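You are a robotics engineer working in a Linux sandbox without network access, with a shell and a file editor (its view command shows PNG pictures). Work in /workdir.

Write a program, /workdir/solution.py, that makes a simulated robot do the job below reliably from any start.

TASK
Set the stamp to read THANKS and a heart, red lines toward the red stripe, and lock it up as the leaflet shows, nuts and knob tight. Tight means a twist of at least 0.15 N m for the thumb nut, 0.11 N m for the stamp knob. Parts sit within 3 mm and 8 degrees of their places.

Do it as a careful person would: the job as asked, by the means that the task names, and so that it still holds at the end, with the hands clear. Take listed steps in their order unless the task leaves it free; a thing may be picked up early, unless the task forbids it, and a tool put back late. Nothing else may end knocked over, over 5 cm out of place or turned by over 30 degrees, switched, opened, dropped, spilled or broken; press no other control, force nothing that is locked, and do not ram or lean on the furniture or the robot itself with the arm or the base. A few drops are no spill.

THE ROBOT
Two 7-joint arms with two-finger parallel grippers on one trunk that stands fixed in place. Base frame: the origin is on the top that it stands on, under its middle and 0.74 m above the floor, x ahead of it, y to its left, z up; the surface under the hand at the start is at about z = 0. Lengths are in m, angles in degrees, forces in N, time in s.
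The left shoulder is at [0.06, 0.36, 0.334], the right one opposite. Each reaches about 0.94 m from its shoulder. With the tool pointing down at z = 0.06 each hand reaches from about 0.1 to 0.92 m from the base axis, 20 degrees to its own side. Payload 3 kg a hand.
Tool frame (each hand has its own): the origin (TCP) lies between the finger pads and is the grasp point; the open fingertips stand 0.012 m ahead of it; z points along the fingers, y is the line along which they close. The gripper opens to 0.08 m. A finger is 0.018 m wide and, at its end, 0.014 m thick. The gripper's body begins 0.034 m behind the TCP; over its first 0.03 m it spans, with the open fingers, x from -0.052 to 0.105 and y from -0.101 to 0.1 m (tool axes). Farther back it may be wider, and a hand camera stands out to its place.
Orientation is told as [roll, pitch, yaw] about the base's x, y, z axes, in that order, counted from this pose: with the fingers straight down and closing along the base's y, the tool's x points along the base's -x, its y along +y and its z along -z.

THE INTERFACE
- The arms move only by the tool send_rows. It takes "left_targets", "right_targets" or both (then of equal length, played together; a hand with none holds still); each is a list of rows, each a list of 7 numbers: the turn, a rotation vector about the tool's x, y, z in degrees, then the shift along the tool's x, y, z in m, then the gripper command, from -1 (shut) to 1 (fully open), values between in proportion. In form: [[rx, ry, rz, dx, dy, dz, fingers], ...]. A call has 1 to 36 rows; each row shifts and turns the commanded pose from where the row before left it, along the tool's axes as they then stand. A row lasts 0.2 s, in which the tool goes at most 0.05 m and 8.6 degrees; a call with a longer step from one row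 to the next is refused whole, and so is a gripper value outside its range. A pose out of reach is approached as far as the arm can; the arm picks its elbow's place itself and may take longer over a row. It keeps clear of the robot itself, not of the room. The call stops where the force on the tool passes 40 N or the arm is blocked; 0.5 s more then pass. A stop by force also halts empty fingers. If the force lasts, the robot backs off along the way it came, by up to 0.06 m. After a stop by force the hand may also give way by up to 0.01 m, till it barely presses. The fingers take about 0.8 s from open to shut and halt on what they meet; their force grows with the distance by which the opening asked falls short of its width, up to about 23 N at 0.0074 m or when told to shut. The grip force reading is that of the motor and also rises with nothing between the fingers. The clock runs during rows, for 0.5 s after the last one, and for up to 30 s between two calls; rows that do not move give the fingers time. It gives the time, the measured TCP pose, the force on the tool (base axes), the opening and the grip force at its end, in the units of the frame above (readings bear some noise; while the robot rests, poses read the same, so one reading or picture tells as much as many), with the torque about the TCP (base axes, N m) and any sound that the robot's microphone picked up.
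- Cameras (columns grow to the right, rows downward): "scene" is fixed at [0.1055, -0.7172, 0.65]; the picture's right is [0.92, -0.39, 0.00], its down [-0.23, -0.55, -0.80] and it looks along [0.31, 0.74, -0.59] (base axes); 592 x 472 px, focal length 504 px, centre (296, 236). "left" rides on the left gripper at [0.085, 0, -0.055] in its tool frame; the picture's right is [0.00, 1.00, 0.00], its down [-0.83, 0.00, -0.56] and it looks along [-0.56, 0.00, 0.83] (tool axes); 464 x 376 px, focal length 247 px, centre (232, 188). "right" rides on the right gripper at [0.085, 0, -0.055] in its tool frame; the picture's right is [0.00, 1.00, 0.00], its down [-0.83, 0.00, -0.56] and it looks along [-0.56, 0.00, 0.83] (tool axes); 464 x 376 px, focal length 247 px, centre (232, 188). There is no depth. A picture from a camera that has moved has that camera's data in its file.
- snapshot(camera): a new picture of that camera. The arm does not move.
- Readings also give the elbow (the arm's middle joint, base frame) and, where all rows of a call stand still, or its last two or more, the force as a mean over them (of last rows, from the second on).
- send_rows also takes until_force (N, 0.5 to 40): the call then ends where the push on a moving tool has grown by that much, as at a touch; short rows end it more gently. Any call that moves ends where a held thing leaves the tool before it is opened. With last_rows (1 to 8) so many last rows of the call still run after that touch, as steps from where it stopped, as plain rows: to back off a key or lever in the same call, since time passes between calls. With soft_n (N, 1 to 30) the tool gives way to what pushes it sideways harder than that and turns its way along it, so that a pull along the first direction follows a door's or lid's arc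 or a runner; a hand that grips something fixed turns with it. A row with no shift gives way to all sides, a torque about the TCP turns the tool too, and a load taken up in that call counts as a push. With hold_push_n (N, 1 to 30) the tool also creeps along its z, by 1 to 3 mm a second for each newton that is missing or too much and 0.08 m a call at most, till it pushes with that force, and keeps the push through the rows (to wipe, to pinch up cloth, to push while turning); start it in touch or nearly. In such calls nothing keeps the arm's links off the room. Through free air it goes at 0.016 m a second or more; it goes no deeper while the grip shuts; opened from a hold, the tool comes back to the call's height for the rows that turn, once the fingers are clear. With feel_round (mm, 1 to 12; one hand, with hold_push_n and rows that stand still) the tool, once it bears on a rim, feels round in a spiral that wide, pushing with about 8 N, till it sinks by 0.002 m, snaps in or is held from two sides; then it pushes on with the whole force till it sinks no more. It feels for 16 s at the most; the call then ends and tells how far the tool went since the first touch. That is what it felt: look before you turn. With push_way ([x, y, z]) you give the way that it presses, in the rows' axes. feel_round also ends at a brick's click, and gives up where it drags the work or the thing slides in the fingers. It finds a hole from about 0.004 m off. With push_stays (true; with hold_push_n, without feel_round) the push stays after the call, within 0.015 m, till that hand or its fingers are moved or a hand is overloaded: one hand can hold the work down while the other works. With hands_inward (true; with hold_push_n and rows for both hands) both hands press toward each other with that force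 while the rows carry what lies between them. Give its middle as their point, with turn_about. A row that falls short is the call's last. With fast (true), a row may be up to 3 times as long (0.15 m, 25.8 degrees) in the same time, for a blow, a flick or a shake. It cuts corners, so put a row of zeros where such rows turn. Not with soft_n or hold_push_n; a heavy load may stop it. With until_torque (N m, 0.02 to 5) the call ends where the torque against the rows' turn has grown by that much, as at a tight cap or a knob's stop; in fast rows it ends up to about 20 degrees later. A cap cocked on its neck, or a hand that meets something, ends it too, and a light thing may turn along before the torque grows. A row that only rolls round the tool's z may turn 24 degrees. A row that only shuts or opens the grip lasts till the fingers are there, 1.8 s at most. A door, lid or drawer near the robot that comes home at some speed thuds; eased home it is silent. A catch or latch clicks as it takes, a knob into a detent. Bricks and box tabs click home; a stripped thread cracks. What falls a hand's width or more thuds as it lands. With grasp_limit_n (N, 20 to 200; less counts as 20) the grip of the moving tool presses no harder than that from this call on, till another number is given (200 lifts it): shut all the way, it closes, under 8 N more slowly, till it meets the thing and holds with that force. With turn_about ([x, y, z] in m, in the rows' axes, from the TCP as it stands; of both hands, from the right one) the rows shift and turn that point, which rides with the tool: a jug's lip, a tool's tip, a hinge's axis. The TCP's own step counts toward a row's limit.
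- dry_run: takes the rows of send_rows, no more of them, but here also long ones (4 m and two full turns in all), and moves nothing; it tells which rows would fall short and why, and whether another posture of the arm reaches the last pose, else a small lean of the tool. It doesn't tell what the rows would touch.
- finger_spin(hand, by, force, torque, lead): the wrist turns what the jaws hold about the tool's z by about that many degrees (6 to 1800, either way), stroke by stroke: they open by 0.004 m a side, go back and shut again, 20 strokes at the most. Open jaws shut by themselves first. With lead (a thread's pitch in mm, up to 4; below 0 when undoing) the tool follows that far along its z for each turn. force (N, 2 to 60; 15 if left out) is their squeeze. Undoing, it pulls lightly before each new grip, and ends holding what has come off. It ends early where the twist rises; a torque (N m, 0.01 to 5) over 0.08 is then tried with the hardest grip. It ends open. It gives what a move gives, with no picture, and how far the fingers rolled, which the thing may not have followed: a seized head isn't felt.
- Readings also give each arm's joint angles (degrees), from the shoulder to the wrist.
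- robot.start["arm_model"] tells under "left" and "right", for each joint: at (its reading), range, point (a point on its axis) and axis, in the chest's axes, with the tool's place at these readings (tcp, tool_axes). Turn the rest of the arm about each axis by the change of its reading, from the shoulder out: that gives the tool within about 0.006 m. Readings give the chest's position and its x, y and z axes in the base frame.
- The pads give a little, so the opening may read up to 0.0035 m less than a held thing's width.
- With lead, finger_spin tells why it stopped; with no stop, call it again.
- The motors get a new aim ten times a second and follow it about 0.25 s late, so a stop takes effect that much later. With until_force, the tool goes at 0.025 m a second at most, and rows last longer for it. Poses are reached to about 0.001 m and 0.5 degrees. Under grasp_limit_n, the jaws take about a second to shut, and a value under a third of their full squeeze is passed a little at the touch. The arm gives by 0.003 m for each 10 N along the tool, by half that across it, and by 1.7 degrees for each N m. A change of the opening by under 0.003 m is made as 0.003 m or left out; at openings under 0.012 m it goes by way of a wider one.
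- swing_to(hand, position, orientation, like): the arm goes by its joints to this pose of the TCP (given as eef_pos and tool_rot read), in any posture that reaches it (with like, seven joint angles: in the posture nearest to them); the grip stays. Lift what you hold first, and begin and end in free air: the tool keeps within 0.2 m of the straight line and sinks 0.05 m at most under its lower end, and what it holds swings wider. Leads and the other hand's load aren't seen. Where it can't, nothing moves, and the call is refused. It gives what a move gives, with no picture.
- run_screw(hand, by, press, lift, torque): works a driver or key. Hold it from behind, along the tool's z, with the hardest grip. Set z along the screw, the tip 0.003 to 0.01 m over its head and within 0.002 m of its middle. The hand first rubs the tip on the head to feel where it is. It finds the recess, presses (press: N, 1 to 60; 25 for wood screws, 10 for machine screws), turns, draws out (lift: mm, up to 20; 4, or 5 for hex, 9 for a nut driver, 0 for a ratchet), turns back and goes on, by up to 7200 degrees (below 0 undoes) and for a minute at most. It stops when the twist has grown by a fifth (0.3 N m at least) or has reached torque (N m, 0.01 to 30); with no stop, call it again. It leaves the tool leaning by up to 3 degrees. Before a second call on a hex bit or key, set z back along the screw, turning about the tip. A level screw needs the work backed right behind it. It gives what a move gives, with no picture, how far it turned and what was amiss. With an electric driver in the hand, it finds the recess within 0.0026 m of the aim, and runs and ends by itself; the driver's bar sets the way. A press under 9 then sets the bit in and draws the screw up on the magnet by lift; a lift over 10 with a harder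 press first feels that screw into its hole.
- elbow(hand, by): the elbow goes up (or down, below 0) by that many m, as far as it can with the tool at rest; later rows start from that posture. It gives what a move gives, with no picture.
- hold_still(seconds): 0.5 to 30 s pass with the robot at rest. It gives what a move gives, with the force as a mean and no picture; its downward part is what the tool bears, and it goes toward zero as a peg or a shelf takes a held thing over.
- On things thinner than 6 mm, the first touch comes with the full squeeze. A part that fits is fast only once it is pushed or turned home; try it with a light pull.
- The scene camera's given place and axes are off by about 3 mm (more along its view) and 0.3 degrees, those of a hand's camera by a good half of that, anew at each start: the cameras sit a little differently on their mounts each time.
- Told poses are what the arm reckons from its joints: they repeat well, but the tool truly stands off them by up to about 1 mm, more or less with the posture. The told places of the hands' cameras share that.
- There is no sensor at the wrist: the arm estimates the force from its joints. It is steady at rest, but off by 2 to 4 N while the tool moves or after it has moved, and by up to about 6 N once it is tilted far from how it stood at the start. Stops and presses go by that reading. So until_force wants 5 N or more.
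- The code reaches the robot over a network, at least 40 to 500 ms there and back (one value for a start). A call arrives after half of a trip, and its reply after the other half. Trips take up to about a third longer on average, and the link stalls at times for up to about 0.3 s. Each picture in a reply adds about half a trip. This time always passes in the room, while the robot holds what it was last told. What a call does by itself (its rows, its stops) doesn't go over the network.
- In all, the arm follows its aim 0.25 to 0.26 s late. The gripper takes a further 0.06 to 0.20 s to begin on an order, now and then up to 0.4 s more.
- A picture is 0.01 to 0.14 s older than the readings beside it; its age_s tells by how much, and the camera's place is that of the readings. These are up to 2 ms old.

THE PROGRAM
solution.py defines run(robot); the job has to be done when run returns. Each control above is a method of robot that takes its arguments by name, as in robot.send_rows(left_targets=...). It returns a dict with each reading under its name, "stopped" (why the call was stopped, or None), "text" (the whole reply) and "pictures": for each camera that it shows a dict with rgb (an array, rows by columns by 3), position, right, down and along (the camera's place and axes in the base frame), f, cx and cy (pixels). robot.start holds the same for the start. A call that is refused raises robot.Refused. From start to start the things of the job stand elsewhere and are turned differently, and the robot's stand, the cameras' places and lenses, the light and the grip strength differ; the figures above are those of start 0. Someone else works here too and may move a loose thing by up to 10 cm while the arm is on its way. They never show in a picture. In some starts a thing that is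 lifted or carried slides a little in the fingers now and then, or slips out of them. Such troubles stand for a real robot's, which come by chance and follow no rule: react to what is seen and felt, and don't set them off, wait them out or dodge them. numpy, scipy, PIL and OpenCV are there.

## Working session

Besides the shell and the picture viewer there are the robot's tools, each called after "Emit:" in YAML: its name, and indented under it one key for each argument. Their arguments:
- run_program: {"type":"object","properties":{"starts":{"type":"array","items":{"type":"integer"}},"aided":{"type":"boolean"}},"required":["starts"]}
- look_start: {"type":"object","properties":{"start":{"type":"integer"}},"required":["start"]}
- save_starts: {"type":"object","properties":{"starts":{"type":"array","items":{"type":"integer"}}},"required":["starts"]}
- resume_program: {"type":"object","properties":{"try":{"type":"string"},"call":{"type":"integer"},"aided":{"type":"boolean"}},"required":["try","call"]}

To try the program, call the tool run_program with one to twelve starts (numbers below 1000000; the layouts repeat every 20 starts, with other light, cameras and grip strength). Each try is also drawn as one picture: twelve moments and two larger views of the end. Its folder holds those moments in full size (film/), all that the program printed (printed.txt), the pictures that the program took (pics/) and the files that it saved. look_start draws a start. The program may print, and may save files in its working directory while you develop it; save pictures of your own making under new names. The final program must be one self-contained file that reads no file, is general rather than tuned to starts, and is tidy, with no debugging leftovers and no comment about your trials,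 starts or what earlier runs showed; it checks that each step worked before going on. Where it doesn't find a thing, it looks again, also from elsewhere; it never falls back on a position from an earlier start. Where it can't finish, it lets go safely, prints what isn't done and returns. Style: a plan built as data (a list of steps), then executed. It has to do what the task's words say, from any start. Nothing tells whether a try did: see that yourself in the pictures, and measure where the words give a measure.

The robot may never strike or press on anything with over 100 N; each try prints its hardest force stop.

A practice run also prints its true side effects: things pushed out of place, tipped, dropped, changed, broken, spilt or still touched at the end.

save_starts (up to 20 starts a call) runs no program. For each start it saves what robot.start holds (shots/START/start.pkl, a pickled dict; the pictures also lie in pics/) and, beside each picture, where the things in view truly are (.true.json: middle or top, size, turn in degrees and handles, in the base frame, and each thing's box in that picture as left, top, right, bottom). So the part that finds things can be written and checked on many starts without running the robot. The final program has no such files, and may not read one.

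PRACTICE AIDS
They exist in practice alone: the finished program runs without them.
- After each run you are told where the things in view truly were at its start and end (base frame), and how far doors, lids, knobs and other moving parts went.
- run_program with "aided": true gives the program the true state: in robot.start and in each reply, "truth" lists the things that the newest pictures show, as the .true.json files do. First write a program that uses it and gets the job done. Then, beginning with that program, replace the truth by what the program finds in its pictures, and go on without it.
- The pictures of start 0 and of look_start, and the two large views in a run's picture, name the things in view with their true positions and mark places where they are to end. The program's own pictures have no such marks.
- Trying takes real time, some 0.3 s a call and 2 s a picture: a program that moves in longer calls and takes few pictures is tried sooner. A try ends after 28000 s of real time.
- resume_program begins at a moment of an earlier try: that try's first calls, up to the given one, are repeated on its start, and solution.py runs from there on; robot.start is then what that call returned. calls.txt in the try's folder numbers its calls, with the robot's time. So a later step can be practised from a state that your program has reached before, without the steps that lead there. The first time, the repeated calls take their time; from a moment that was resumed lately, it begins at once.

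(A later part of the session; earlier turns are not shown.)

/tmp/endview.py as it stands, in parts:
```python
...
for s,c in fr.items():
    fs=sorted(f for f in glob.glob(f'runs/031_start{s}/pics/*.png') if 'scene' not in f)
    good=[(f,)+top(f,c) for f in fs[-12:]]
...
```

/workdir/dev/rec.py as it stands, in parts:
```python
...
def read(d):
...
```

View /workdir/v.png

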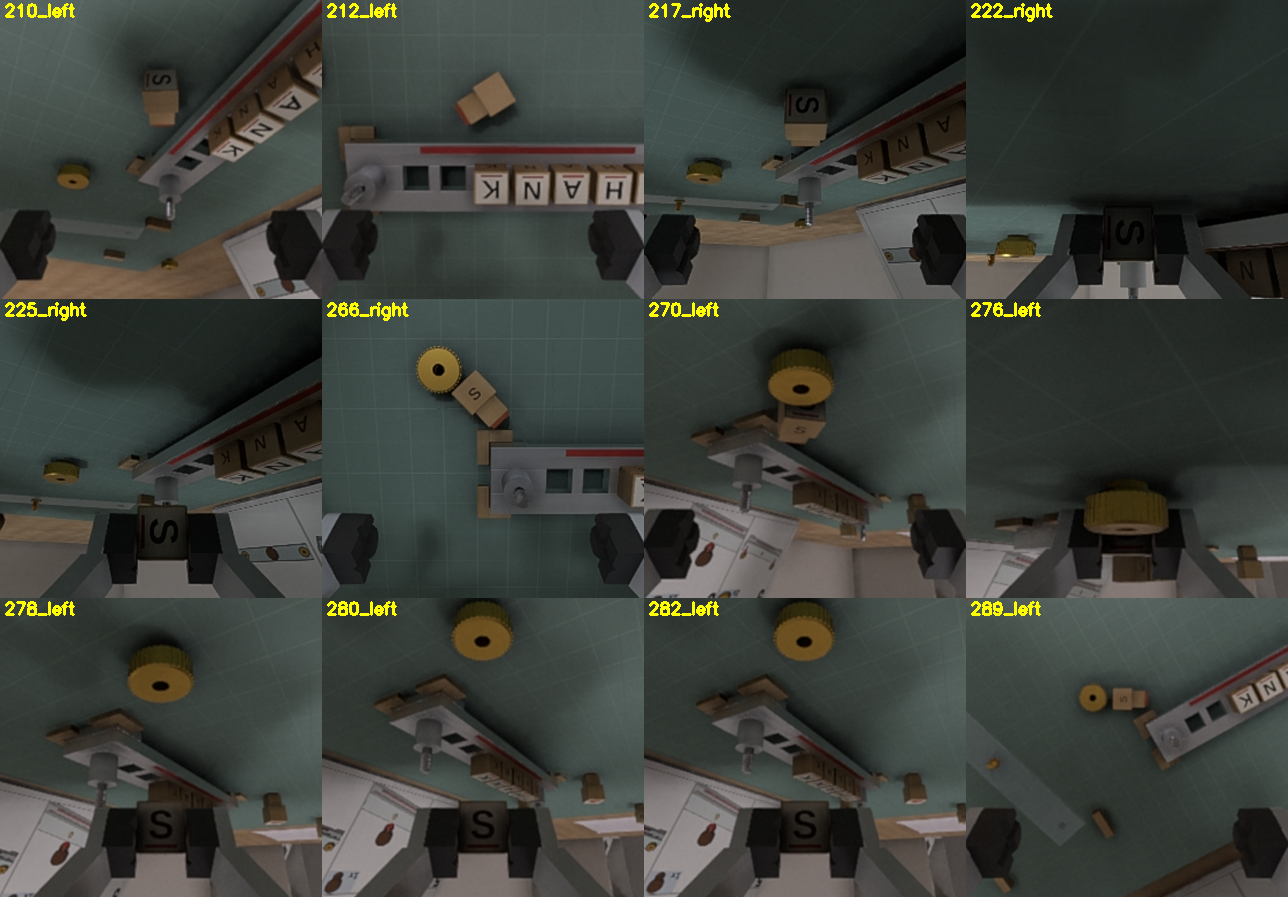

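Emit:
run_program:
  starts: [244,245,246,247,248,249,250,251,252,253,254,255]

```text
start 244: the program ran to its end; ended at 1110 s after 374 calls; force stops 0; side effects: none; picture: runs/048_start244/film.png
truly, at the start (base frame, m): letter k block middle [0.412, 0.338, 0.021], turned -75.0 degrees; heart block middle [0.212, 0.219, 0.021], turned -142.0 degrees; letter a block middle [0.289, 0.339, 0.021], turned -38.0 degrees; letter s block middle [0.294, 0.083, 0.021], turned 24.0 degrees; letter t block middle [0.461, -0.028, 0.021], turned -152.0 degrees; letter n block middle [0.198, 0.035, 0.021], turned -98.0 degrees; letter h block middle [0.172, -0.025, 0.021], turned 80.0 degrees; locking plate middle [0.428, -0.338, 0.022], turned 34.0 degrees; thumb nut middle [0.278, -0.225, 0.013], turned -90.0 degrees; thumb nut middle [0.298, -0.294, 0.013], turned -12.0 degrees; stamp knob middle [0.278, -0.355, 0.028], turned -90.0 degrees; stamp leaflet middle [0.593, -0.04, 0.133], turned -90.0 degrees; stamp frame middle [0.353, -0.04, 0.029], turned -90.0 degrees; letter e block middle [0.408, 0.141, 0.021], turned -90.0 degrees; stamp parts board middle [0.323, -0.04, 0.008], turned -90.0 degrees
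truly, at the end (base frame, m): letter k block middle [0.353, -0.061, 0.021], turned -90.0 degrees; heart block middle [0.353, -0.103, 0.021], turned -90.0 degrees; letter a block middle [0.353, -0.018, 0.021], turned -90.0 degrees; letter s block middle [0.353, -0.082, 0.021], turned -90.0 degrees; letter t block middle [0.353, 0.024, 0.021], turned -91.0 degrees; letter n block middle [0.353, -0.039, 0.021], turned -91.0 degrees; letter h block middle [0.353, 0.003, 0.021], turned -90.0 degrees; locking plate middle [0.353, -0.039, 0.044], turned 90.0 degrees; thumb nut middle [0.354, 0.049, 0.049], turned 160.0 degrees; thumb nut middle [0.352, -0.127, 0.049], turned -126.0 degrees; stamp knob middle [0.353, -0.039, 0.066], turned -180.0 degrees; teal stitched napkin middle [0.286, 0.552, 0.001], its own corners [[0.418, 0.43, 0.001], [0.409, 0.674, 0.002], [0.163, 0.668, 0.001], [0.171, 0.424, 0.003]], 100% lying open
set the T block: the left arm did not arrive: stopped (left hand): the held thing left the tool; the commanded pose is now the measured one
done: set the T block
done: set the H block
done: set the A block
done: set the N block
done: set the K block
done: set the S block
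done: set the heart block
done: lay the plate over the studs
done: tighten the left thumb nut
done: tighten the right thumb nut
done: tighten the knob

start 245: the program ran to its end; ended at 1234 s after 356 calls; force stops 0; side effects: none; picture: runs/048_start245/film.png
truly, at the start (base frame, m): letter k block middle [0.25, 0.315, 0.021], turned -178.0 degrees; heart block middle [0.426, 0.343, 0.021], turned -17.0 degrees; letter a block middle [0.333, 0.255, 0.021], turned 62.0 degrees; letter s block middle [0.251, 0.036, 0.021], turned 145.0 degrees; letter t block middle [0.436, 0.231, 0.021], turned 5.0 degrees; letter n block middle [0.34, -0.012, 0.021], turned 0.0 degrees; letter h block middle [0.254, 0.22, 0.021], turned 103.0 degrees; locking plate middle [0.33, -0.15, 0.014], turned 1.0 degrees; thumb nut middle [0.382, -0.283, 0.013], turned 10.0 degrees; thumb nut middle [0.539, -0.249, 0.011], turned -86.0 degrees; stamp knob middle [0.343, -0.078, 0.021], turned 137.0 degrees; stamp leaflet middle [0.643, 0.01, 0.133], turned -90.0 degrees; letter e block middle [0.458, 0.191, 0.021], turned -90.0 degrees; letter r block middle [0.318, 0.315, 0.021], turned 0.0 degrees; stamp frame middle [0.403, 0.01, 0.029], turned -90.0 degrees; stamp parts board middle [0.373, 0.01, 0.008], turned -90.0 degrees
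truly, at the end (base frame, m): letter k block middle [0.403, -0.01, 0.021], turned -90.0 degrees; heart block middle [0.402, -0.053, 0.021], turned -91.0 degrees; letter a block middle [0.403, 0.032, 0.021], turned -90.0 degrees; letter s block middle [0.402, -0.032, 0.021], turned -91.0 degrees; letter t block middle [0.403, 0.074, 0.021], turned -90.0 degrees; letter n block middle [0.403, 0.011, 0.021], turned -90.0 degrees; letter h block middle [0.403, 0.053, 0.021], turned -90.0 degrees; locking plate middle [0.402, 0.011, 0.044], turned -91.0 degrees; thumb nut middle [0.402, -0.077, 0.049], turned -103.0 degrees; thumb nut middle [0.403, 0.099, 0.049], turned -91.0 degrees; stamp knob middle [0.402, 0.011, 0.066], turned 111.0 degrees; teal stitched napkin middle [0.336, 0.602, 0.001], its own corners [[0.468, 0.48, 0.001], [0.459, 0.724, 0.002], [0.212, 0.718, 0.001], [0.221, 0.474, 0.003]], 100% lying open; letter r block middle [0.318, 0.315, 0.021], turned 0.0 degrees
done: set the T block
done: set the H block
done: set the A block
done: set the N block
done: set the K block
done: set the S block
done: set the heart block
done: lay the plate over the studs
done: tighten the left thumb nut
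done: tighten the right thumb nut
done: tighten the knob

start 246: the program ran to its end; ended at 1128 s after 337 calls; force stops 0; side effects: none; picture: runs/048_start246/film.png
truly, at the start (base frame, m): letter k block middle [0.191, 0.083, 0.021], turned -87.0 degrees; heart block middle [0.371, 0.193, 0.021], turned 29.0 degrees; letter a block middle [0.29, 0.122, 0.021], turned -74.0 degrees; letter s block middle [0.21, -0.066, 0.021], turned 176.0 degrees; letter t block middle [0.422, 0.009, 0.021], turned -149.0 degrees; letter n block middle [0.197, 0.199, 0.021], turned 81.0 degrees; letter h block middle [0.301, 0.371, 0.015], turned -61.0 degrees; locking plate middle [0.429, -0.374, 0.014], turned -110.0 degrees; thumb nut middle [0.315, -0.302, 0.013], turned -2.0 degrees; thumb nut middle [0.275, -0.243, 0.013], turned -38.0 degrees; stamp knob middle [0.329, -0.37, 0.021], turned -118.0 degrees; letter e block middle [0.408, 0.141, 0.021], turned -90.0 degrees; stamp leaflet middle [0.593, -0.04, 0.133], turned -90.0 degrees; letter r block middle [0.268, 0.265, 0.021], turned 0.0 degrees; stamp frame middle [0.353, -0.04, 0.029], turned -90.0 degrees; stamp parts board middle [0.323, -0.04, 0.008], turned -90.0 degrees
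truly, at the end (base frame, m): letter k block middle [0.352, -0.061, 0.021], turned -90.0 degrees; heart block middle [0.352, -0.103, 0.021], turned -90.0 degrees; letter a block middle [0.352, -0.018, 0.021], turned -90.0 degrees; letter s block middle [0.352, -0.081, 0.021], turned -89.0 degrees; letter t block middle [0.352, 0.024, 0.021], turned -90.0 degrees; letter n block middle [0.352, -0.04, 0.021], turned -90.0 degrees; letter h block middle [0.352, 0.003, 0.021], turned -90.0 degrees; locking plate middle [0.352, -0.04, 0.044], turned -90.0 degrees; thumb nut middle [0.352, -0.127, 0.049], turned -113.0 degrees; thumb nut middle [0.352, 0.049, 0.049], turned -150.0 degrees; stamp knob middle [0.352, -0.04, 0.066], turned 8.0 degrees; teal stitched napkin middle [0.286, 0.552, 0.001], its own corners [[0.418, 0.43, 0.001], [0.409, 0.674, 0.002], [0.163, 0.668, 0.001], [0.171, 0.424, 0.003]], 100% lying open
done: set the T block
done: set the H block
done: set the A block
done: set the N block
done: set the K block
done: set the S block
done: set the heart block
done: lay the plate over the studs
done: tighten the left thumb nut
done: tighten the right thumb nut
done: tighten the knob

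start 247: the program ran to its end; ended at 1119 s after 382 calls; force stops 0; side effects: none; picture: runs/048_start247/film.png
truly, at the start (base frame, m): letter k block middle [0.357, 0.338, 0.021], turned 106.0 degrees; heart block middle [0.314, 0.279, 0.021], turned 158.0 degrees; letter a block middle [0.269, 0.124, 0.021], turned -133.0 degrees; letter s block middle [0.192, -0.043, 0.021], turned -6.0 degrees; letter t block middle [0.446, 0.152, 0.021], turned 157.0 degrees; letter n block middle [0.244, 0.082, 0.021], turned -66.0 degrees; letter h block middle [0.303, -0.016, 0.021], turned 69.0 degrees; locking plate middle [0.398, -0.235, 0.024], turned -90.0 degrees; thumb nut middle [0.35, -0.355, 0.013], turned 136.0 degrees; thumb nut middle [0.307, -0.32, 0.013], turned -86.0 degrees; stamp knob middle [0.341, -0.237, 0.021], turned -87.0 degrees; stamp leaflet middle [0.593, 0.01, 0.133], turned -90.0 degrees; letter e block middle [0.408, 0.191, 0.021], turned -90.0 degrees; stamp frame middle [0.353, 0.01, 0.029], turned -90.0 degrees; letter r block middle [0.268, 0.315, 0.021], turned 0.0 degrees; stamp parts board middle [0.323, 0.01, 0.008], turned -90.0 degrees
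truly, at the end (base frame, m): letter k block middle [0.352, -0.01, 0.021], turned -89.0 degrees; heart block middle [0.352, -0.052, 0.021], turned -90.0 degrees; letter a block middle [0.352, 0.032, 0.021], turned -90.0 degrees; letter s block middle [0.352, -0.031, 0.021], turned -90.0 degrees; letter t block middle [0.352, 0.074, 0.021], turned -90.0 degrees; letter n block middle [0.352, 0.011, 0.021], turned -90.0 degrees; letter h block middle [0.352, 0.053, 0.021], turned -90.0 degrees; locking plate middle [0.352, 0.011, 0.044], turned -90.0 degrees; thumb nut middle [0.353, -0.077, 0.049], turned 28.0 degrees; thumb nut middle [0.352, 0.099, 0.049], turned 158.0 degrees; stamp knob middle [0.352, 0.011, 0.066], turned 33.0 degrees; teal stitched napkin middle [0.286, 0.602, 0.001], its own corners [[0.418, 0.48, 0.001], [0.409, 0.724, 0.002], [0.163, 0.718, 0.001], [0.171, 0.474, 0.003]], 100% lying open
done: set the T block
done: set the H block
set the A block: the block is no longer where it was
done: set the A block
done: set the N block
done: set the K block
done: set the S block
done: set the heart block
done: lay the plate over the studs
done: tighten the left thumb nut
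done: tighten the right thumb nut
done: tighten the knob

start 248: the program ran to its end; ended at 1179 s after 416 calls; force stops 0; side effects: none; picture: runs/048_start248/film.png
truly, at the start (base frame, m): letter k block middle [0.271, 0.277, 0.021], turned -46.0 degrees; heart block middle [0.237, 0.346, 0.021], turned -96.0 degrees; letter a block middle [0.245, 0.417, 0.021], turned -100.0 degrees; letter s block middle [0.219, 0.105, 0.021], turned 74.0 degrees; letter t block middle [0.472, 0.212, 0.021], turned -76.0 degrees; letter n block middle [0.281, 0.314, 0.021], turned 0.0 degrees; letter h block middle [0.253, 0.194, 0.021], turned 134.0 degrees; locking plate middle [0.405, -0.279, 0.012], turned -179.0 degrees; thumb nut middle [0.49, -0.125, 0.013], turned 20.0 degrees; thumb nut middle [0.398, -0.209, 0.013], turned 144.0 degrees; stamp knob middle [0.501, -0.18, 0.021], turned 130.0 degrees; stamp leaflet middle [0.643, 0.11, 0.133], turned -90.0 degrees; stamp frame middle [0.403, 0.11, 0.029], turned -90.0 degrees; stamp parts board middle [0.373, 0.11, 0.008], turned -90.0 degrees; letter r block middle [0.318, 0.415, 0.021], turned 0.0 degrees; letter e block middle [0.458, 0.291, 0.021], turned -90.0 degrees
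truly, at the end (base frame, m): letter k block middle [0.404, 0.087, 0.021], turned -90.0 degrees; heart block middle [0.403, 0.045, 0.021], turned -90.0 degrees; letter a block middle [0.403, 0.129, 0.021], turned -90.0 degrees; letter s block middle [0.404, 0.066, 0.021], turned -90.0 degrees; letter t block middle [0.403, 0.172, 0.021], turned -90.0 degrees; letter n block middle [0.403, 0.108, 0.021], turned -90.0 degrees; letter h block middle [0.403, 0.15, 0.021], turned -90.0 degrees; locking plate middle [0.404, 0.109, 0.044], turned 90.0 degrees; thumb nut middle [0.403, 0.197, 0.049], turned 178.0 degrees; thumb nut middle [0.404, 0.021, 0.049], turned -58.0 degrees; stamp knob middle [0.404, 0.109, 0.066], turned 29.0 degrees; teal stitched napkin middle [0.336, 0.702, 0.001], its own corners [[0.468, 0.58, 0.001], [0.459, 0.824, 0.002], [0.213, 0.818, 0.001], [0.221, 0.574, 0.003]], 100% lying open; letter r block middle [0.318, 0.415, 0.021], turned 0.0 degrees
done: set the T block
done: set the H block
done: set the A block
done: set the N block
done: set the K block
done: set the S block
done: set the heart block
done: lay the plate over the studs
done: tighten the left thumb nut
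done: tighten the right thumb nut
done: tighten the knob

start 249: the program ran to its end; ended at 1333 s after 430 calls; force stops 0; side effects: none; picture: runs/048_start249/film.png
truly, at the start (base frame, m): letter k block middle [0.368, 0.518, 0.009], turned 33.0 degrees; heart block middle [0.333, 0.528, 0.009], turned 130.0 degrees; letter a block middle [0.461, 0.426, 0.021], turned 47.0 degrees; letter s block middle [0.454, 0.5, 0.015], turned -144.0 degrees; letter t block middle [0.477, 0.176, 0.021], turned -77.0 degrees; letter n block middle [0.258, 0.163, 0.021], turned 51.0 degrees; letter h block middle [0.27, 0.037, 0.021], turned -11.0 degrees; locking plate middle [0.323, -0.126, 0.014], turned -4.0 degrees; thumb nut middle [0.328, 0.005, 0.013], turned -118.0 degrees; stamp knob middle [0.507, -0.208, 0.021], turned -137.0 degrees; stamp leaflet middle [0.643, 0.11, 0.133], turned -90.0 degrees; letter e block middle [0.458, 0.291, 0.021], turned -90.0 degrees; letter r block middle [0.318, 0.415, 0.021], turned 0.0 degrees; stamp frame middle [0.403, 0.11, 0.029], turned -90.0 degrees; stamp parts board middle [0.373, 0.11, 0.008], turned -90.0 degrees
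truly, at the end (base frame, m): letter k block middle [0.404, 0.089, 0.021], turned -90.0 degrees; heart block middle [0.404, 0.047, 0.021], turned -89.0 degrees; letter a block middle [0.403, 0.131, 0.021], turned -89.0 degrees; letter s block middle [0.404, 0.068, 0.021], turned -90.0 degrees; letter t block middle [0.403, 0.173, 0.021], turned -89.0 degrees; letter n block middle [0.404, 0.111, 0.021], turned -90.0 degrees; letter h block middle [0.403, 0.152, 0.021], turned -90.0 degrees; locking plate middle [0.404, 0.111, 0.044], turned -89.0 degrees; thumb nut middle [0.402, 0.198, 0.049], turned 112.0 degrees; thumb nut middle [0.404, 0.022, 0.049], turned -179.0 degrees; stamp knob middle [0.404, 0.111, 0.066], turned 14.0 degrees; teal stitched napkin middle [0.336, 0.702, 0.001], its own corners [[0.468, 0.58, 0.001], [0.459, 0.824, 0.002], [0.213, 0.818, 0.001], [0.221, 0.574, 0.003]], 100% lying open; letter r block middle [0.318, 0.415, 0.021], turned 0.0 degrees
done: set the T block
done: set the H block
done: set the A block
done: set the N block
set the K block: the block is no longer where it was
done: set the K block
done: set the S block
done: set the heart block
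done: lay the plate over the studs
done: tighten the left thumb nut
done: tighten the right thumb nut
tighten the knob: the right hand did not arrive: stopped in row 9 (right hand): the held thing left the tool; the commanded pose is now the measured one
tighten the knob: the left arm did not arrive: stopped (left hand): the held thing left the tool; the commanded pose is now the measured one
done: tighten the knob

start 250: the program ran to its end; ended at 1129 s after 344 calls; force stops 0; side effects: none; picture: runs/048_start250/film.png
truly, at the start (base frame, m): letter k block middle [0.378, 0.271, 0.021], turned 69.0 degrees; heart block middle [0.331, 0.17, 0.021], turned 63.0 degrees; letter a block middle [0.283, 0.241, 0.021], turned -60.0 degrees; letter s block middle [0.308, 0.12, 0.021], turned 146.0 degrees; letter t block middle [0.5, 0.04, 0.021], turned 160.0 degrees; letter n block middle [0.276, 0.301, 0.021], turned 10.0 degrees; letter h block middle [0.385, 0.382, 0.021], turned 162.0 degrees; locking plate middle [0.448, -0.235, 0.024], turned -90.0 degrees; thumb nut middle [0.325, -0.158, 0.013], turned -119.0 degrees; thumb nut middle [0.422, -0.368, 0.013], turned 7.0 degrees; stamp knob middle [0.358, -0.228, 0.021], turned 67.0 degrees; stamp leaflet middle [0.644, 0.025, 0.133], turned -90.0 degrees; letter e block middle [0.458, 0.191, 0.021], turned -90.0 degrees; letter r block middle [0.318, 0.315, 0.021], turned 0.0 degrees; stamp frame middle [0.403, 0.01, 0.029], turned -90.0 degrees; stamp parts board middle [0.373, 0.01, 0.008], turned -90.0 degrees
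truly, at the end (base frame, m): letter k block middle [0.402, -0.01, 0.021], turned -90.0 degrees; heart block middle [0.402, -0.052, 0.021], turned -90.0 degrees; letter a block middle [0.402, 0.032, 0.021], turned -90.0 degrees; letter s block middle [0.402, -0.031, 0.021], turned -90.0 degrees; letter t block middle [0.403, 0.074, 0.021], turned -90.0 degrees; letter n block middle [0.402, 0.011, 0.021], turned -90.0 degrees; letter h block middle [0.403, 0.053, 0.021], turned -90.0 degrees; locking plate middle [0.402, 0.01, 0.044], turned -90.0 degrees; thumb nut middle [0.403, 0.098, 0.049], turned 136.0 degrees; thumb nut middle [0.402, -0.078, 0.049], turned 157.0 degrees; stamp knob middle [0.402, 0.01, 0.066], turned 28.0 degrees; teal stitched napkin middle [0.336, 0.602, 0.001], its own corners [[0.468, 0.48, 0.001], [0.459, 0.724, 0.002], [0.213, 0.718, 0.001], [0.221, 0.474, 0.003]], 100% lying open; letter r block middle [0.318, 0.315, 0.021], turned 0.0 degrees
done: set the T block
done: set the H block
done: set the A block
done: set the N block
done: set the K block
done: set the S block
done: set the heart block
done: lay the plate over the studs
done: tighten the left thumb nut
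done: tighten the right thumb nut
done: tighten the knob

start 251: the program ran to its end; ended at 1719 s after 548 calls; force stops 0; side effects: none; picture: runs/048_start251/film.png
truly, at the start (base frame, m): letter k block middle [0.216, 0.223, 0.021], turned -134.0 degrees; heart block middle [0.226, -0.051, 0.021], turned 14.0 degrees; letter a block middle [0.305, 0.099, 0.021], turned -152.0 degrees; letter s block middle [0.41, 0.316, 0.021], turned 154.0 degrees; letter t block middle [0.426, -0.056, 0.021], turned -9.0 degrees; letter n block middle [0.302, 0.167, 0.021], turned 6.0 degrees; letter h block middle [0.392, 0.228, 0.021], turned 14.0 degrees; locking plate middle [0.43, -0.372, 0.014], turned -146.0 degrees; thumb nut middle [0.308, -0.241, 0.013], turned -14.0 degrees; thumb nut middle [0.336, -0.328, 0.013], turned 35.0 degrees; stamp knob middle [0.274, -0.403, 0.021], turned -121.0 degrees; letter e block middle [0.408, 0.141, 0.021], turned -90.0 degrees; stamp leaflet middle [0.597, -0.035, 0.133], turned -89.0 degrees; letter r block middle [0.268, 0.265, 0.021], turned 0.0 degrees
truly, at the end (base frame, m): letter k block middle [0.353, -0.061, 0.021], turned -89.0 degrees; heart block middle [0.353, -0.102, 0.021], turned -89.0 degrees; letter a block middle [0.352, -0.019, 0.021], turned -89.0 degrees; letter s block middle [0.352, -0.081, 0.021], turned -89.0 degrees; letter t block middle [0.352, 0.024, 0.021], turned -89.0 degrees; letter n block middle [0.352, -0.04, 0.021], turned -90.0 degrees; letter h block middle [0.352, 0.003, 0.021], turned -89.0 degrees; locking plate middle [0.353, -0.04, 0.044], turned -90.0 degrees; thumb nut middle [0.353, -0.127, 0.049], turned -130.0 degrees; thumb nut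 middle [0.352, 0.049, 0.049], turned -74.0 degrees; stamp knob middle [0.353, -0.04, 0.066], turned 69.0 degrees; teal stitched napkin middle [0.286, 0.552, 0.001], its own corners [[0.418, 0.43, 0.001], [0.409, 0.674, 0.002], [0.163, 0.668, 0.001], [0.171, 0.424, 0.003]], 100% lying open
done: set the T block
done: set the H block
done: set the A block
done: set the N block
done: set the K block
set the S block: the fingers missed the block
set the S block: the right arm did not arrive: stopped (right hand): the held thing left the tool; the commanded pose is now the measured one
done: set the S block
done: set the heart block
done: lay the plate over the studs
tighten the left thumb nut: the left hand did not arrive: stopped in row 9 (left hand): the held thing left the tool; the commanded pose is now the measured one
done: tighten the left thumb nut
done: tighten the right thumb nut
done: tighten the knob

start 252: the program ran to its end; ended at 1042 s after 345 calls; force stops 0; side effects: none; picture: runs/048_start252/film.png
truly, at the start (base frame, m): letter k block middle [0.271, -0.009, 0.021], turned 154.0 degrees; heart block middle [0.343, 0.014, 0.021], turned -121.0 degrees; letter a block middle [0.271, 0.172, 0.021], turned 60.0 degrees; letter s block middle [0.303, 0.044, 0.021], turned -180.0 degrees; letter t block middle [0.47, 0.006, 0.021], turned -70.0 degrees; letter n block middle [0.322, -0.156, 0.021], turned 23.0 degrees; letter h block middle [0.253, 0.088, 0.021], turned 46.0 degrees; locking plate middle [0.459, -0.442, 0.02], turned -102.0 degrees; thumb nut middle [0.496, -0.332, 0.013], turned 15.0 degrees; thumb nut middle [0.396, -0.392, 0.013], turned 152.0 degrees; stamp knob middle [0.346, -0.448, 0.021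], turned -147.0 degrees; stamp leaflet middle [0.643, -0.09, 0.133], turned -90.0 degrees; letter e block middle [0.458, 0.091, 0.021], turned -90.0 degrees; stamp frame middle [0.403, -0.09, 0.029], turned -90.0 degrees; stamp parts board middle [0.373, -0.09, 0.008], turned -90.0 degrees; letter r block middle [0.318, 0.215, 0.021], turned 0.0 degrees
truly, at the end (base frame, m): letter k block middle [0.404, -0.111, 0.021], turned -90.0 degrees; heart block middle [0.404, -0.153, 0.021], turned -90.0 degrees; letter a block middle [0.403, -0.068, 0.021], turned -90.0 degrees; letter s block middle [0.404, -0.132, 0.021], turned -90.0 degrees; letter t block middle [0.403, -0.026, 0.021], turned -90.0 degrees; letter n block middle [0.404, -0.089, 0.021], turned -90.0 degrees; letter h block middle [0.403, -0.047, 0.021], turned -90.0 degrees; locking plate middle [0.403, -0.089, 0.044], turned -90.0 degrees; thumb nut middle [0.403, -0.001, 0.049], turned -180.0 degrees; thumb nut middle [0.404, -0.177, 0.049], turned -7.0 degrees; stamp knob middle [0.403, -0.089, 0.066], turned -59.0 degrees; teal stitched napkin middle [0.336, 0.502, 0.001], its own corners [[0.468, 0.38, 0.001], [0.459, 0.624, 0.002], [0.212, 0.618, 0.001], [0.221, 0.374, 0.003]], 100% lying open
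set the T block: the left arm did not arrive: stopped (left hand): the held thing left the tool; the commanded pose is now the measured one
done: set the T block
done: set the H block
done: set the A block
done: set the N block
set the K block: the right hand did not arrive: stopped in row 9 (right hand): the held thing left the tool; the commanded pose is now the measured one
done: set the K block
done: set the S block
done: set the heart block
done: lay the plate over the studs
done: tighten the left thumb nut
done: tighten the right thumb nut
tighten the knob: the right hand did not arrive: stopped in row 1 (right hand): the held thing left the tool; the commanded pose is now the measured one
done: tighten the knob

start 253: the program ran to its end; ended at 1106 s after 355 calls; force stops 0; side effects: none; picture: runs/048_start253/film.png
truly, at the start (base frame, m): letter k block middle [0.358, 0.354, 0.015], turned -78.0 degrees; heart block middle [0.284, 0.072, 0.021], turned -11.0 degrees; letter a block middle [0.398, 0.283, 0.021], turned 79.0 degrees; letter s block middle [0.293, -0.004, 0.021], turned -158.0 degrees; letter t block middle [0.323, 0.086, 0.021], turned -159.0 degrees; letter n block middle [0.3, 0.191, 0.021], turned -54.0 degrees; letter h block middle [0.205, 0.026, 0.021], turned 84.0 degrees; locking plate middle [0.413, -0.391, 0.014], turned 31.0 degrees; thumb nut middle [0.297, -0.297, 0.013], turned -170.0 degrees; thumb nut middle [0.432, -0.294, 0.013], turned 19.0 degrees; stamp knob middle [0.28, -0.182, 0.021], turned 178.0 degrees; stamp leaflet middle [0.601, -0.024, 0.133], turned -90.0 degrees; letter e block middle [0.408, 0.141, 0.021], turned -90.0 degrees; letter r block middle [0.268, 0.265, 0.021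], turned 0.0 degrees; stamp frame middle [0.353, -0.04, 0.029], turned -90.0 degrees; stamp parts board middle [0.323, -0.04, 0.008], turned -90.0 degrees
truly, at the end (base frame, m): letter k block middle [0.353, -0.061, 0.021], turned -90.0 degrees; heart block middle [0.353, -0.102, 0.021], turned -90.0 degrees; letter a block middle [0.353, -0.019, 0.021], turned -90.0 degrees; letter s block middle [0.353, -0.082, 0.021], turned -89.0 degrees; letter t block middle [0.353, 0.024, 0.021], turned -89.0 degrees; letter n block middle [0.353, -0.04, 0.021], turned -90.0 degrees; letter h block middle [0.352, 0.003, 0.021], turned -89.0 degrees; locking plate middle [0.353, -0.04, 0.044], turned 90.0 degrees; thumb nut middle [0.352, 0.049, 0.049], turned 66.0 degrees; thumb nut middle [0.353, -0.127, 0.049], turned -86.0 degrees; stamp knob middle [0.353, -0.04, 0.066], turned -22.0 degrees; teal stitched napkin middle [0.286, 0.552, 0.001], its own corners [[0.418, 0.43, 0.001], [0.409, 0.674, 0.002], [0.163, 0.668, 0.001], [0.171, 0.424, 0.003]], 100% lying open
done: set the T block
done: set the H block
done: set the A block
done: set the N block
done: set the K block
set the S block: the right hand did not arrive: stopped in row 9 (right hand): the held thing left the tool; the commanded pose is now the measured one
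done: set the S block
done: set the heart block
done: lay the plate over the studs
done: tighten the left thumb nut
done: tighten the right thumb nut
done: tighten the knob

start 254: the program ran to its end; ended at 1079 s after 379 calls; force stops 0; side effects: none; picture: runs/048_start254/film.png
truly, at the start (base frame, m): letter k block middle [0.437, 0.385, 0.021], turned 151.0 degrees; heart block middle [0.421, 0.475, 0.009], turned 158.0 degrees; letter a block middle [0.307, 0.403, 0.021], turned 178.0 degrees; letter s block middle [0.342, 0.091, 0.021], turned -139.0 degrees; letter t block middle [0.48, -0.067, 0.021], turned 13.0 degrees; letter n block middle [0.239, 0.016, 0.021], turned 81.0 degrees; letter h block middle [0.276, 0.054, 0.021], turned -102.0 degrees; locking plate middle [0.449, -0.23, 0.024], turned -91.0 degrees; thumb nut middle [0.346, -0.12, 0.013], turned -136.0 degrees; thumb nut middle [0.336, -0.333, 0.007], turned -88.0 degrees; stamp knob middle [0.389, -0.295, 0.021], turned -68.0 degrees; letter e block middle [0.458, 0.241, 0.021], turned -90.0 degrees; stamp leaflet middle [0.643, 0.06, 0.133], turned -90.0 degrees; letter r block middle [0.318, 0.365, 0.021], turned 0.0 degrees; stamp frame middle [0.403, 0.06, 0.029], turned -90.0 degrees; stamp parts board middle [0.373, 0.06, 0.008], turned -90.0 degrees
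truly, at the end (base frame, m): letter k block middle [0.404, 0.039, 0.021], turned -90.0 degrees; heart block middle [0.404, -0.003, 0.021], turned -90.0 degrees; letter a block middle [0.404, 0.081, 0.021], turned -90.0 degrees; letter s block middle [0.404, 0.018, 0.021], turned -90.0 degrees; letter t block middle [0.404, 0.123, 0.021], turned -90.0 degrees; letter n block middle [0.404, 0.06, 0.021], turned -90.0 degrees; letter h block middle [0.404, 0.102, 0.021], turned -90.0 degrees; locking plate middle [0.404, 0.06, 0.044], turned -90.0 degrees; thumb nut middle [0.404, 0.148, 0.049], turned 25.0 degrees; thumb nut middle [0.404, -0.028, 0.049], turned 159.0 degrees; stamp knob middle [0.404, 0.06, 0.066], turned 37.0 degrees; teal stitched napkin middle [0.336, 0.652, 0.001], its own corners [[0.468, 0.53, 0.001], [0.459, 0.774, 0.002], [0.213, 0.768, 0.001], [0.221, 0.524, 0.003]], 100% lying open; letter r block middle [0.318, 0.365, 0.021], turned 0.0 degrees
done: set the T block
done: set the H block
done: set the A block
done: set the N block
done: set the K block
done: set the S block
done: set the heart block
done: lay the plate over the studs
done: tighten the left thumb nut
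done: tighten the right thumb nut
done: tighten the knob

start 255: the program ran to its end; ended at 1383 s after 485 calls; force stops 0; side effects: none; picture: runs/048_start255/film.png
truly, at the start (base frame, m): letter k block middle [0.367, 0.352, 0.015], turned -155.0 degrees; heart block middle [0.372, 0.234, 0.021], turned 42.0 degrees; letter a block middle [0.195, 0.113, 0.021], turned 63.0 degrees; letter s block middle [0.306, -0.099, 0.021], turned 174.0 degrees; letter t block middle [0.452, -0.024, 0.021], turned -38.0 degrees; letter n block middle [0.272, 0.033, 0.021], turned 8.0 degrees; letter h block middle [0.288, -0.03, 0.021], turned -51.0 degrees; locking plate middle [0.398, -0.285, 0.024], turned -90.0 degrees; thumb nut middle [0.455, -0.339, 0.013], turned 54.0 degrees; thumb nut middle [0.296, -0.149, 0.013], turned -136.0 degrees; stamp knob middle [0.303, -0.358, 0.021], turned 59.0 degrees; stamp leaflet middle [0.593, -0.04, 0.133], turned -90.0 degrees; letter e block middle [0.408, 0.141, 0.021], turned -90.0 degrees; stamp frame middle [0.353, -0.04, 0.029], turned -90.0 degrees; stamp parts board middle [0.323, -0.04, 0.008], turned -90.0 degrees
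truly, at the end (base frame, m): letter k block middle [0.353, -0.06, 0.021], turned -90.0 degrees; heart block middle [0.353, -0.102, 0.021], turned -90.0 degrees; letter a block middle [0.353, -0.018, 0.021], turned -90.0 degrees; letter s block middle [0.353, -0.081, 0.021], turned -90.0 degrees; letter t block middle [0.353, 0.024, 0.021], turned -90.0 degrees; letter n block middle [0.353, -0.039, 0.021], turned -90.0 degrees; letter h block middle [0.353, 0.003, 0.021], turned -90.0 degrees; locking plate middle [0.354, -0.039, 0.044], turned -90.0 degrees; thumb nut middle [0.354, 0.049, 0.049], turned -86.0 degrees; thumb nut middle [0.352, -0.127, 0.049], turned 112.0 degrees; stamp knob middle [0.354, -0.038, 0.066], turned 8.0 degrees; teal stitched napkin middle [0.286, 0.552, 0.001], its own corners [[0.418, 0.43, 0.001], [0.409, 0.674, 0.002], [0.162, 0.668, 0.001], [0.171, 0.424, 0.003]], 100% lying open
done: set the T block
set the H block: the right hand did not arrive: stopped in row 7 (right hand): the held thing left the tool; the commanded pose is now the measured one
done: set the H block
done: set the A block
done: set the N block
done: set the K block
done: set the S block
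done: set the heart block
done: lay the plate over the studs
tighten the left thumb nut: the left hand did not arrive: stopped in row 8 (left hand): the held thing left the tool; the commanded pose is now the measured one
tighten the left thumb nut: the right arm did not arrive: stopped (right hand): the held thing left the tool; the commanded pose is now the measured one
done: tighten the left thumb nut
done: tighten the right thumb nut
tighten the knob: the left arm finds no clear way
tighten the knob: the knob is not to be made out in the fingers
tighten the knob: the knob is not to be made out in the fingers
tighten the knob: the knob is not to be made out in the fingers
done: tighten the knob
```

```bash
cd /workdir && python3 - <<'EOF'
import re
s=open('/tmp/endview.py').read()
s=re.sub(r'fr=\{.*\}','fr={244:(.353,-.039),245:(.403,.011),246:(.352,-.04),247:(.352,.011),248:(.403,.108),249:(.404,.111),250:(.402,.01),251:(.352,-.04),252:(.403,-.089),253:(.353,-.04),254:(.404,.06),255:(.353,-.039)}',s).replace('runs/031_','runs/048_')
open('/tmp/endview48.py','w').write(s)
EOF
python3 /tmp/endview48.py; grep -c "left the tool" runs/048_start*/printed.txt | tr '\n' ' '; echo; cat runs/04[78]_start*/printed.txt | grep -v '^done' | sed -E 's/^[^:]*: //; s/(left|right) (arm|hand)//g; s/ in row [0-9]+//' | cut -c1-70 | sort | uniq -c; cmp solution.py runs/048_start255/solution.py && cmp solution.py runs/047_start232/solution.py && echo same
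```

```text
runs/048_start244/printed.txt:1 runs/048_start245/printed.txt:0 runs/048_start246/printed.txt:0 runs/048_start247/printed.txt:0 runs/048_start248/printed.txt:0 runs/048_start249/printed.txt:2 runs/048_start250/printed.txt:0 runs/048_start251/printed.txt:2 runs/048_start252/printed.txt:3 runs/048_start253/printed.txt:1 runs/048_start254/printed.txt:0 runs/048_start255/printed.txt:3 
     25 the  did not arrive: stopped (): the held thing left the tool; the com
      2 the  finds no clear way
      3 the block is no longer where it was
      3 the block is not to be made out in the fingers
      3 the chosen grip on the block is not clear
      1 the fingers missed the block
      4 the knob is not to be made out in the fingers
      1 the nut is no longer where it was
same
```

View /tmp/end_a.png

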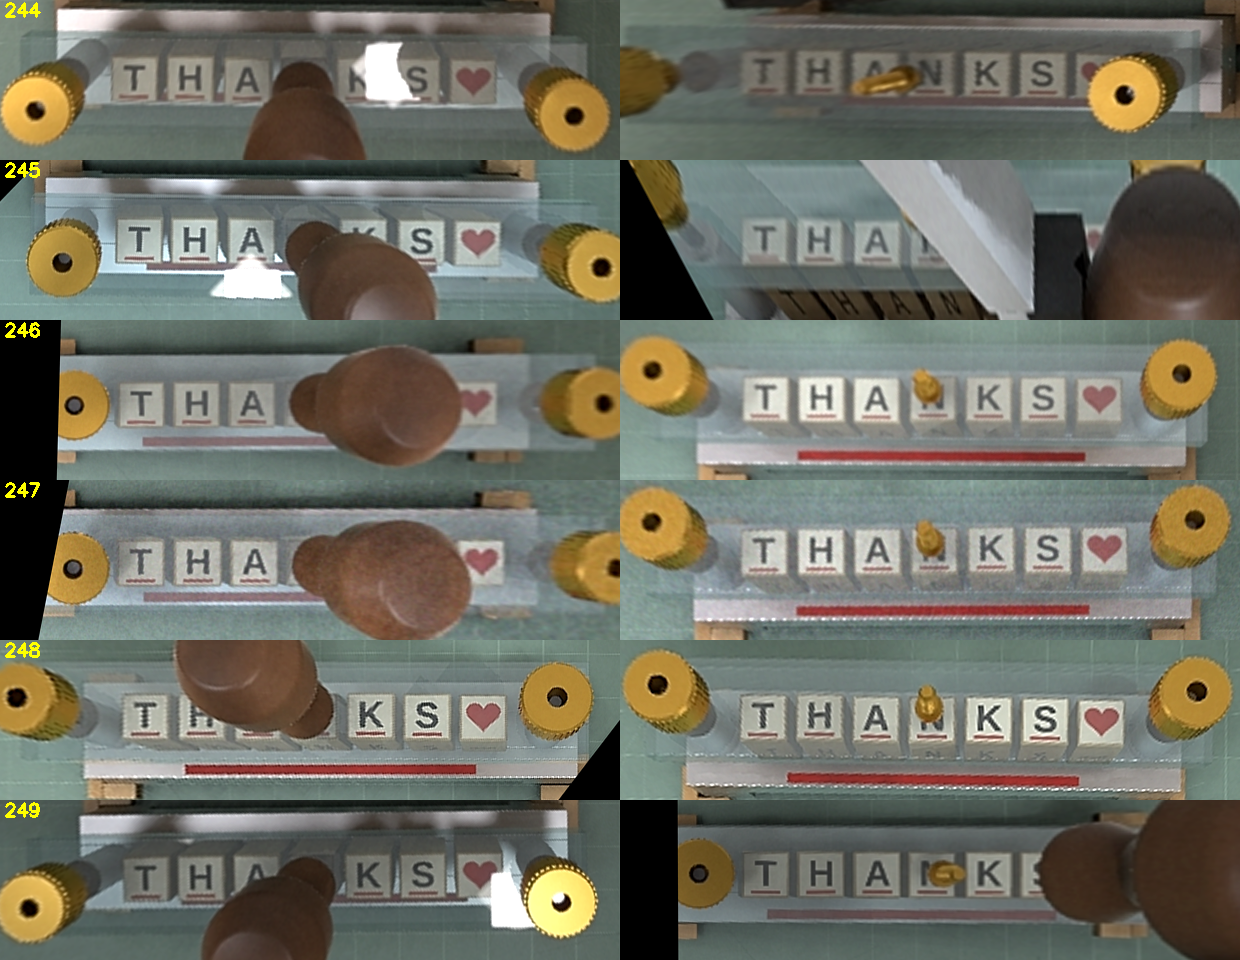

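View /tmp/end_b.png

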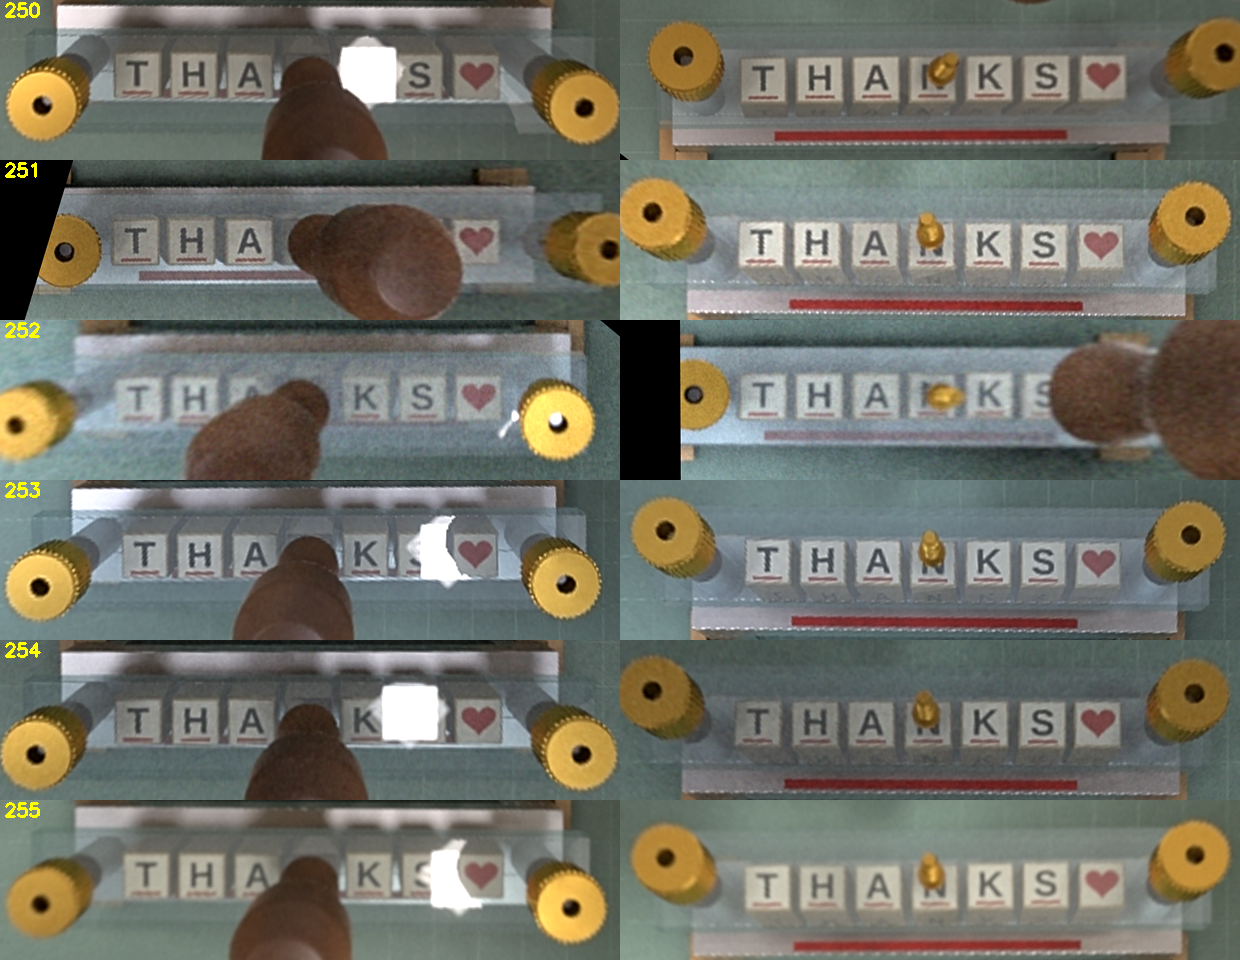

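```bash
cd /workdir/runs/048_start255 && tail -95 calls.txt | awk '{printf "%s:%s ",$1,substr($4,1,4)}'; echo; cd pics; ls | grep png | tail -26 | tr '\n' ' '; python3 - <<'EOF'
import cv2,numpy as np,glob
fs=sorted(glob.glob('*.png'))[-22:-2]
T=[]
for f in fs:
    im=cv2.imread(f); im=im[60:376,72:392]; im=cv2.resize(im,None,fx=.8,fy=.8,interpolation=cv2.INTER_AREA)
    cv2.putText(im,f[:-4],(4,16),0,.55,(0,255,255),2); T.append(im)
cv2.imwrite('/workdir/v.png',np.vstack([np.hstack(T[i:i+5]) for i in range(0,20,5)]))
EOF
```

```text
391:snap 392:swin 393:snap 394:send 395:send 396:send 397:send 398:snap 399:send 400:snap 401:send 402:snap 403:swin 404:swin 405:snap 406:send 407:send 408:send 409:send 410:send 411:send 412:swin 413:snap 414:swin 415:snap 416:send 417:send 418:send 419:send 420:snap 421:send 422:snap 423:swin 424:snap 425:send 426:snap 427:send 428:snap 429:send 430:swin 431:send 432:send 433:send 434:send 435:swin 436:snap 437:swin 438:snap 439:send 440:send 441:send 442:send 443:snap 444:send 445:snap 446:swin 447:snap 448:send 449:send 450:send 451:send 452:send 453:send 454:swin 455:snap 456:swin 457:snap 458:send 459:send 460:send 461:send 462:snap 463:send 464:snap 465:swin 466:send 467:snap 468:send 469:send 470:snap 471:send 472:send 473:send 474:send 475:send 476:fing 477:send 478:fing 479:send 480:fing 481:send 482:send 483:snap 484:swin 485:swin 
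439_left.png 441_left.png 443_left.png 449_left.png 451_left.png 453_left.png 456_left.png 464_left.png 466_left.png 471_left.png 473_left.png 475_left.png 477_left.png 479_left.png 488_left.png 490_left.png 495_left.png 497_left.png 499_left.png 507_left.png 509_left.png 514_left.png 516_left.png 519_left.png 522_left.png 538_left.png 
```

View /workdir/v.png

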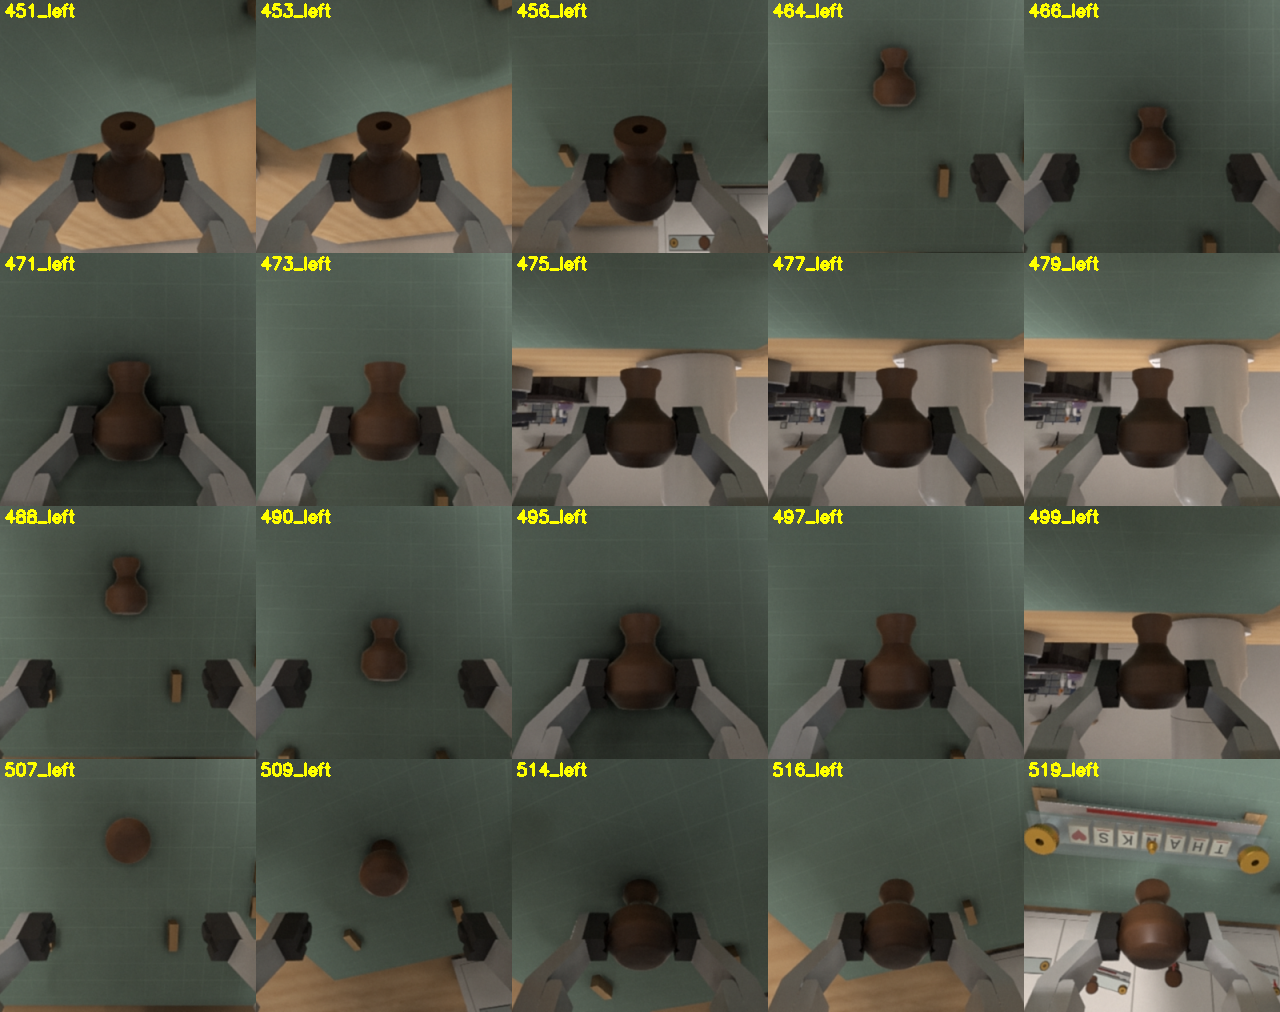

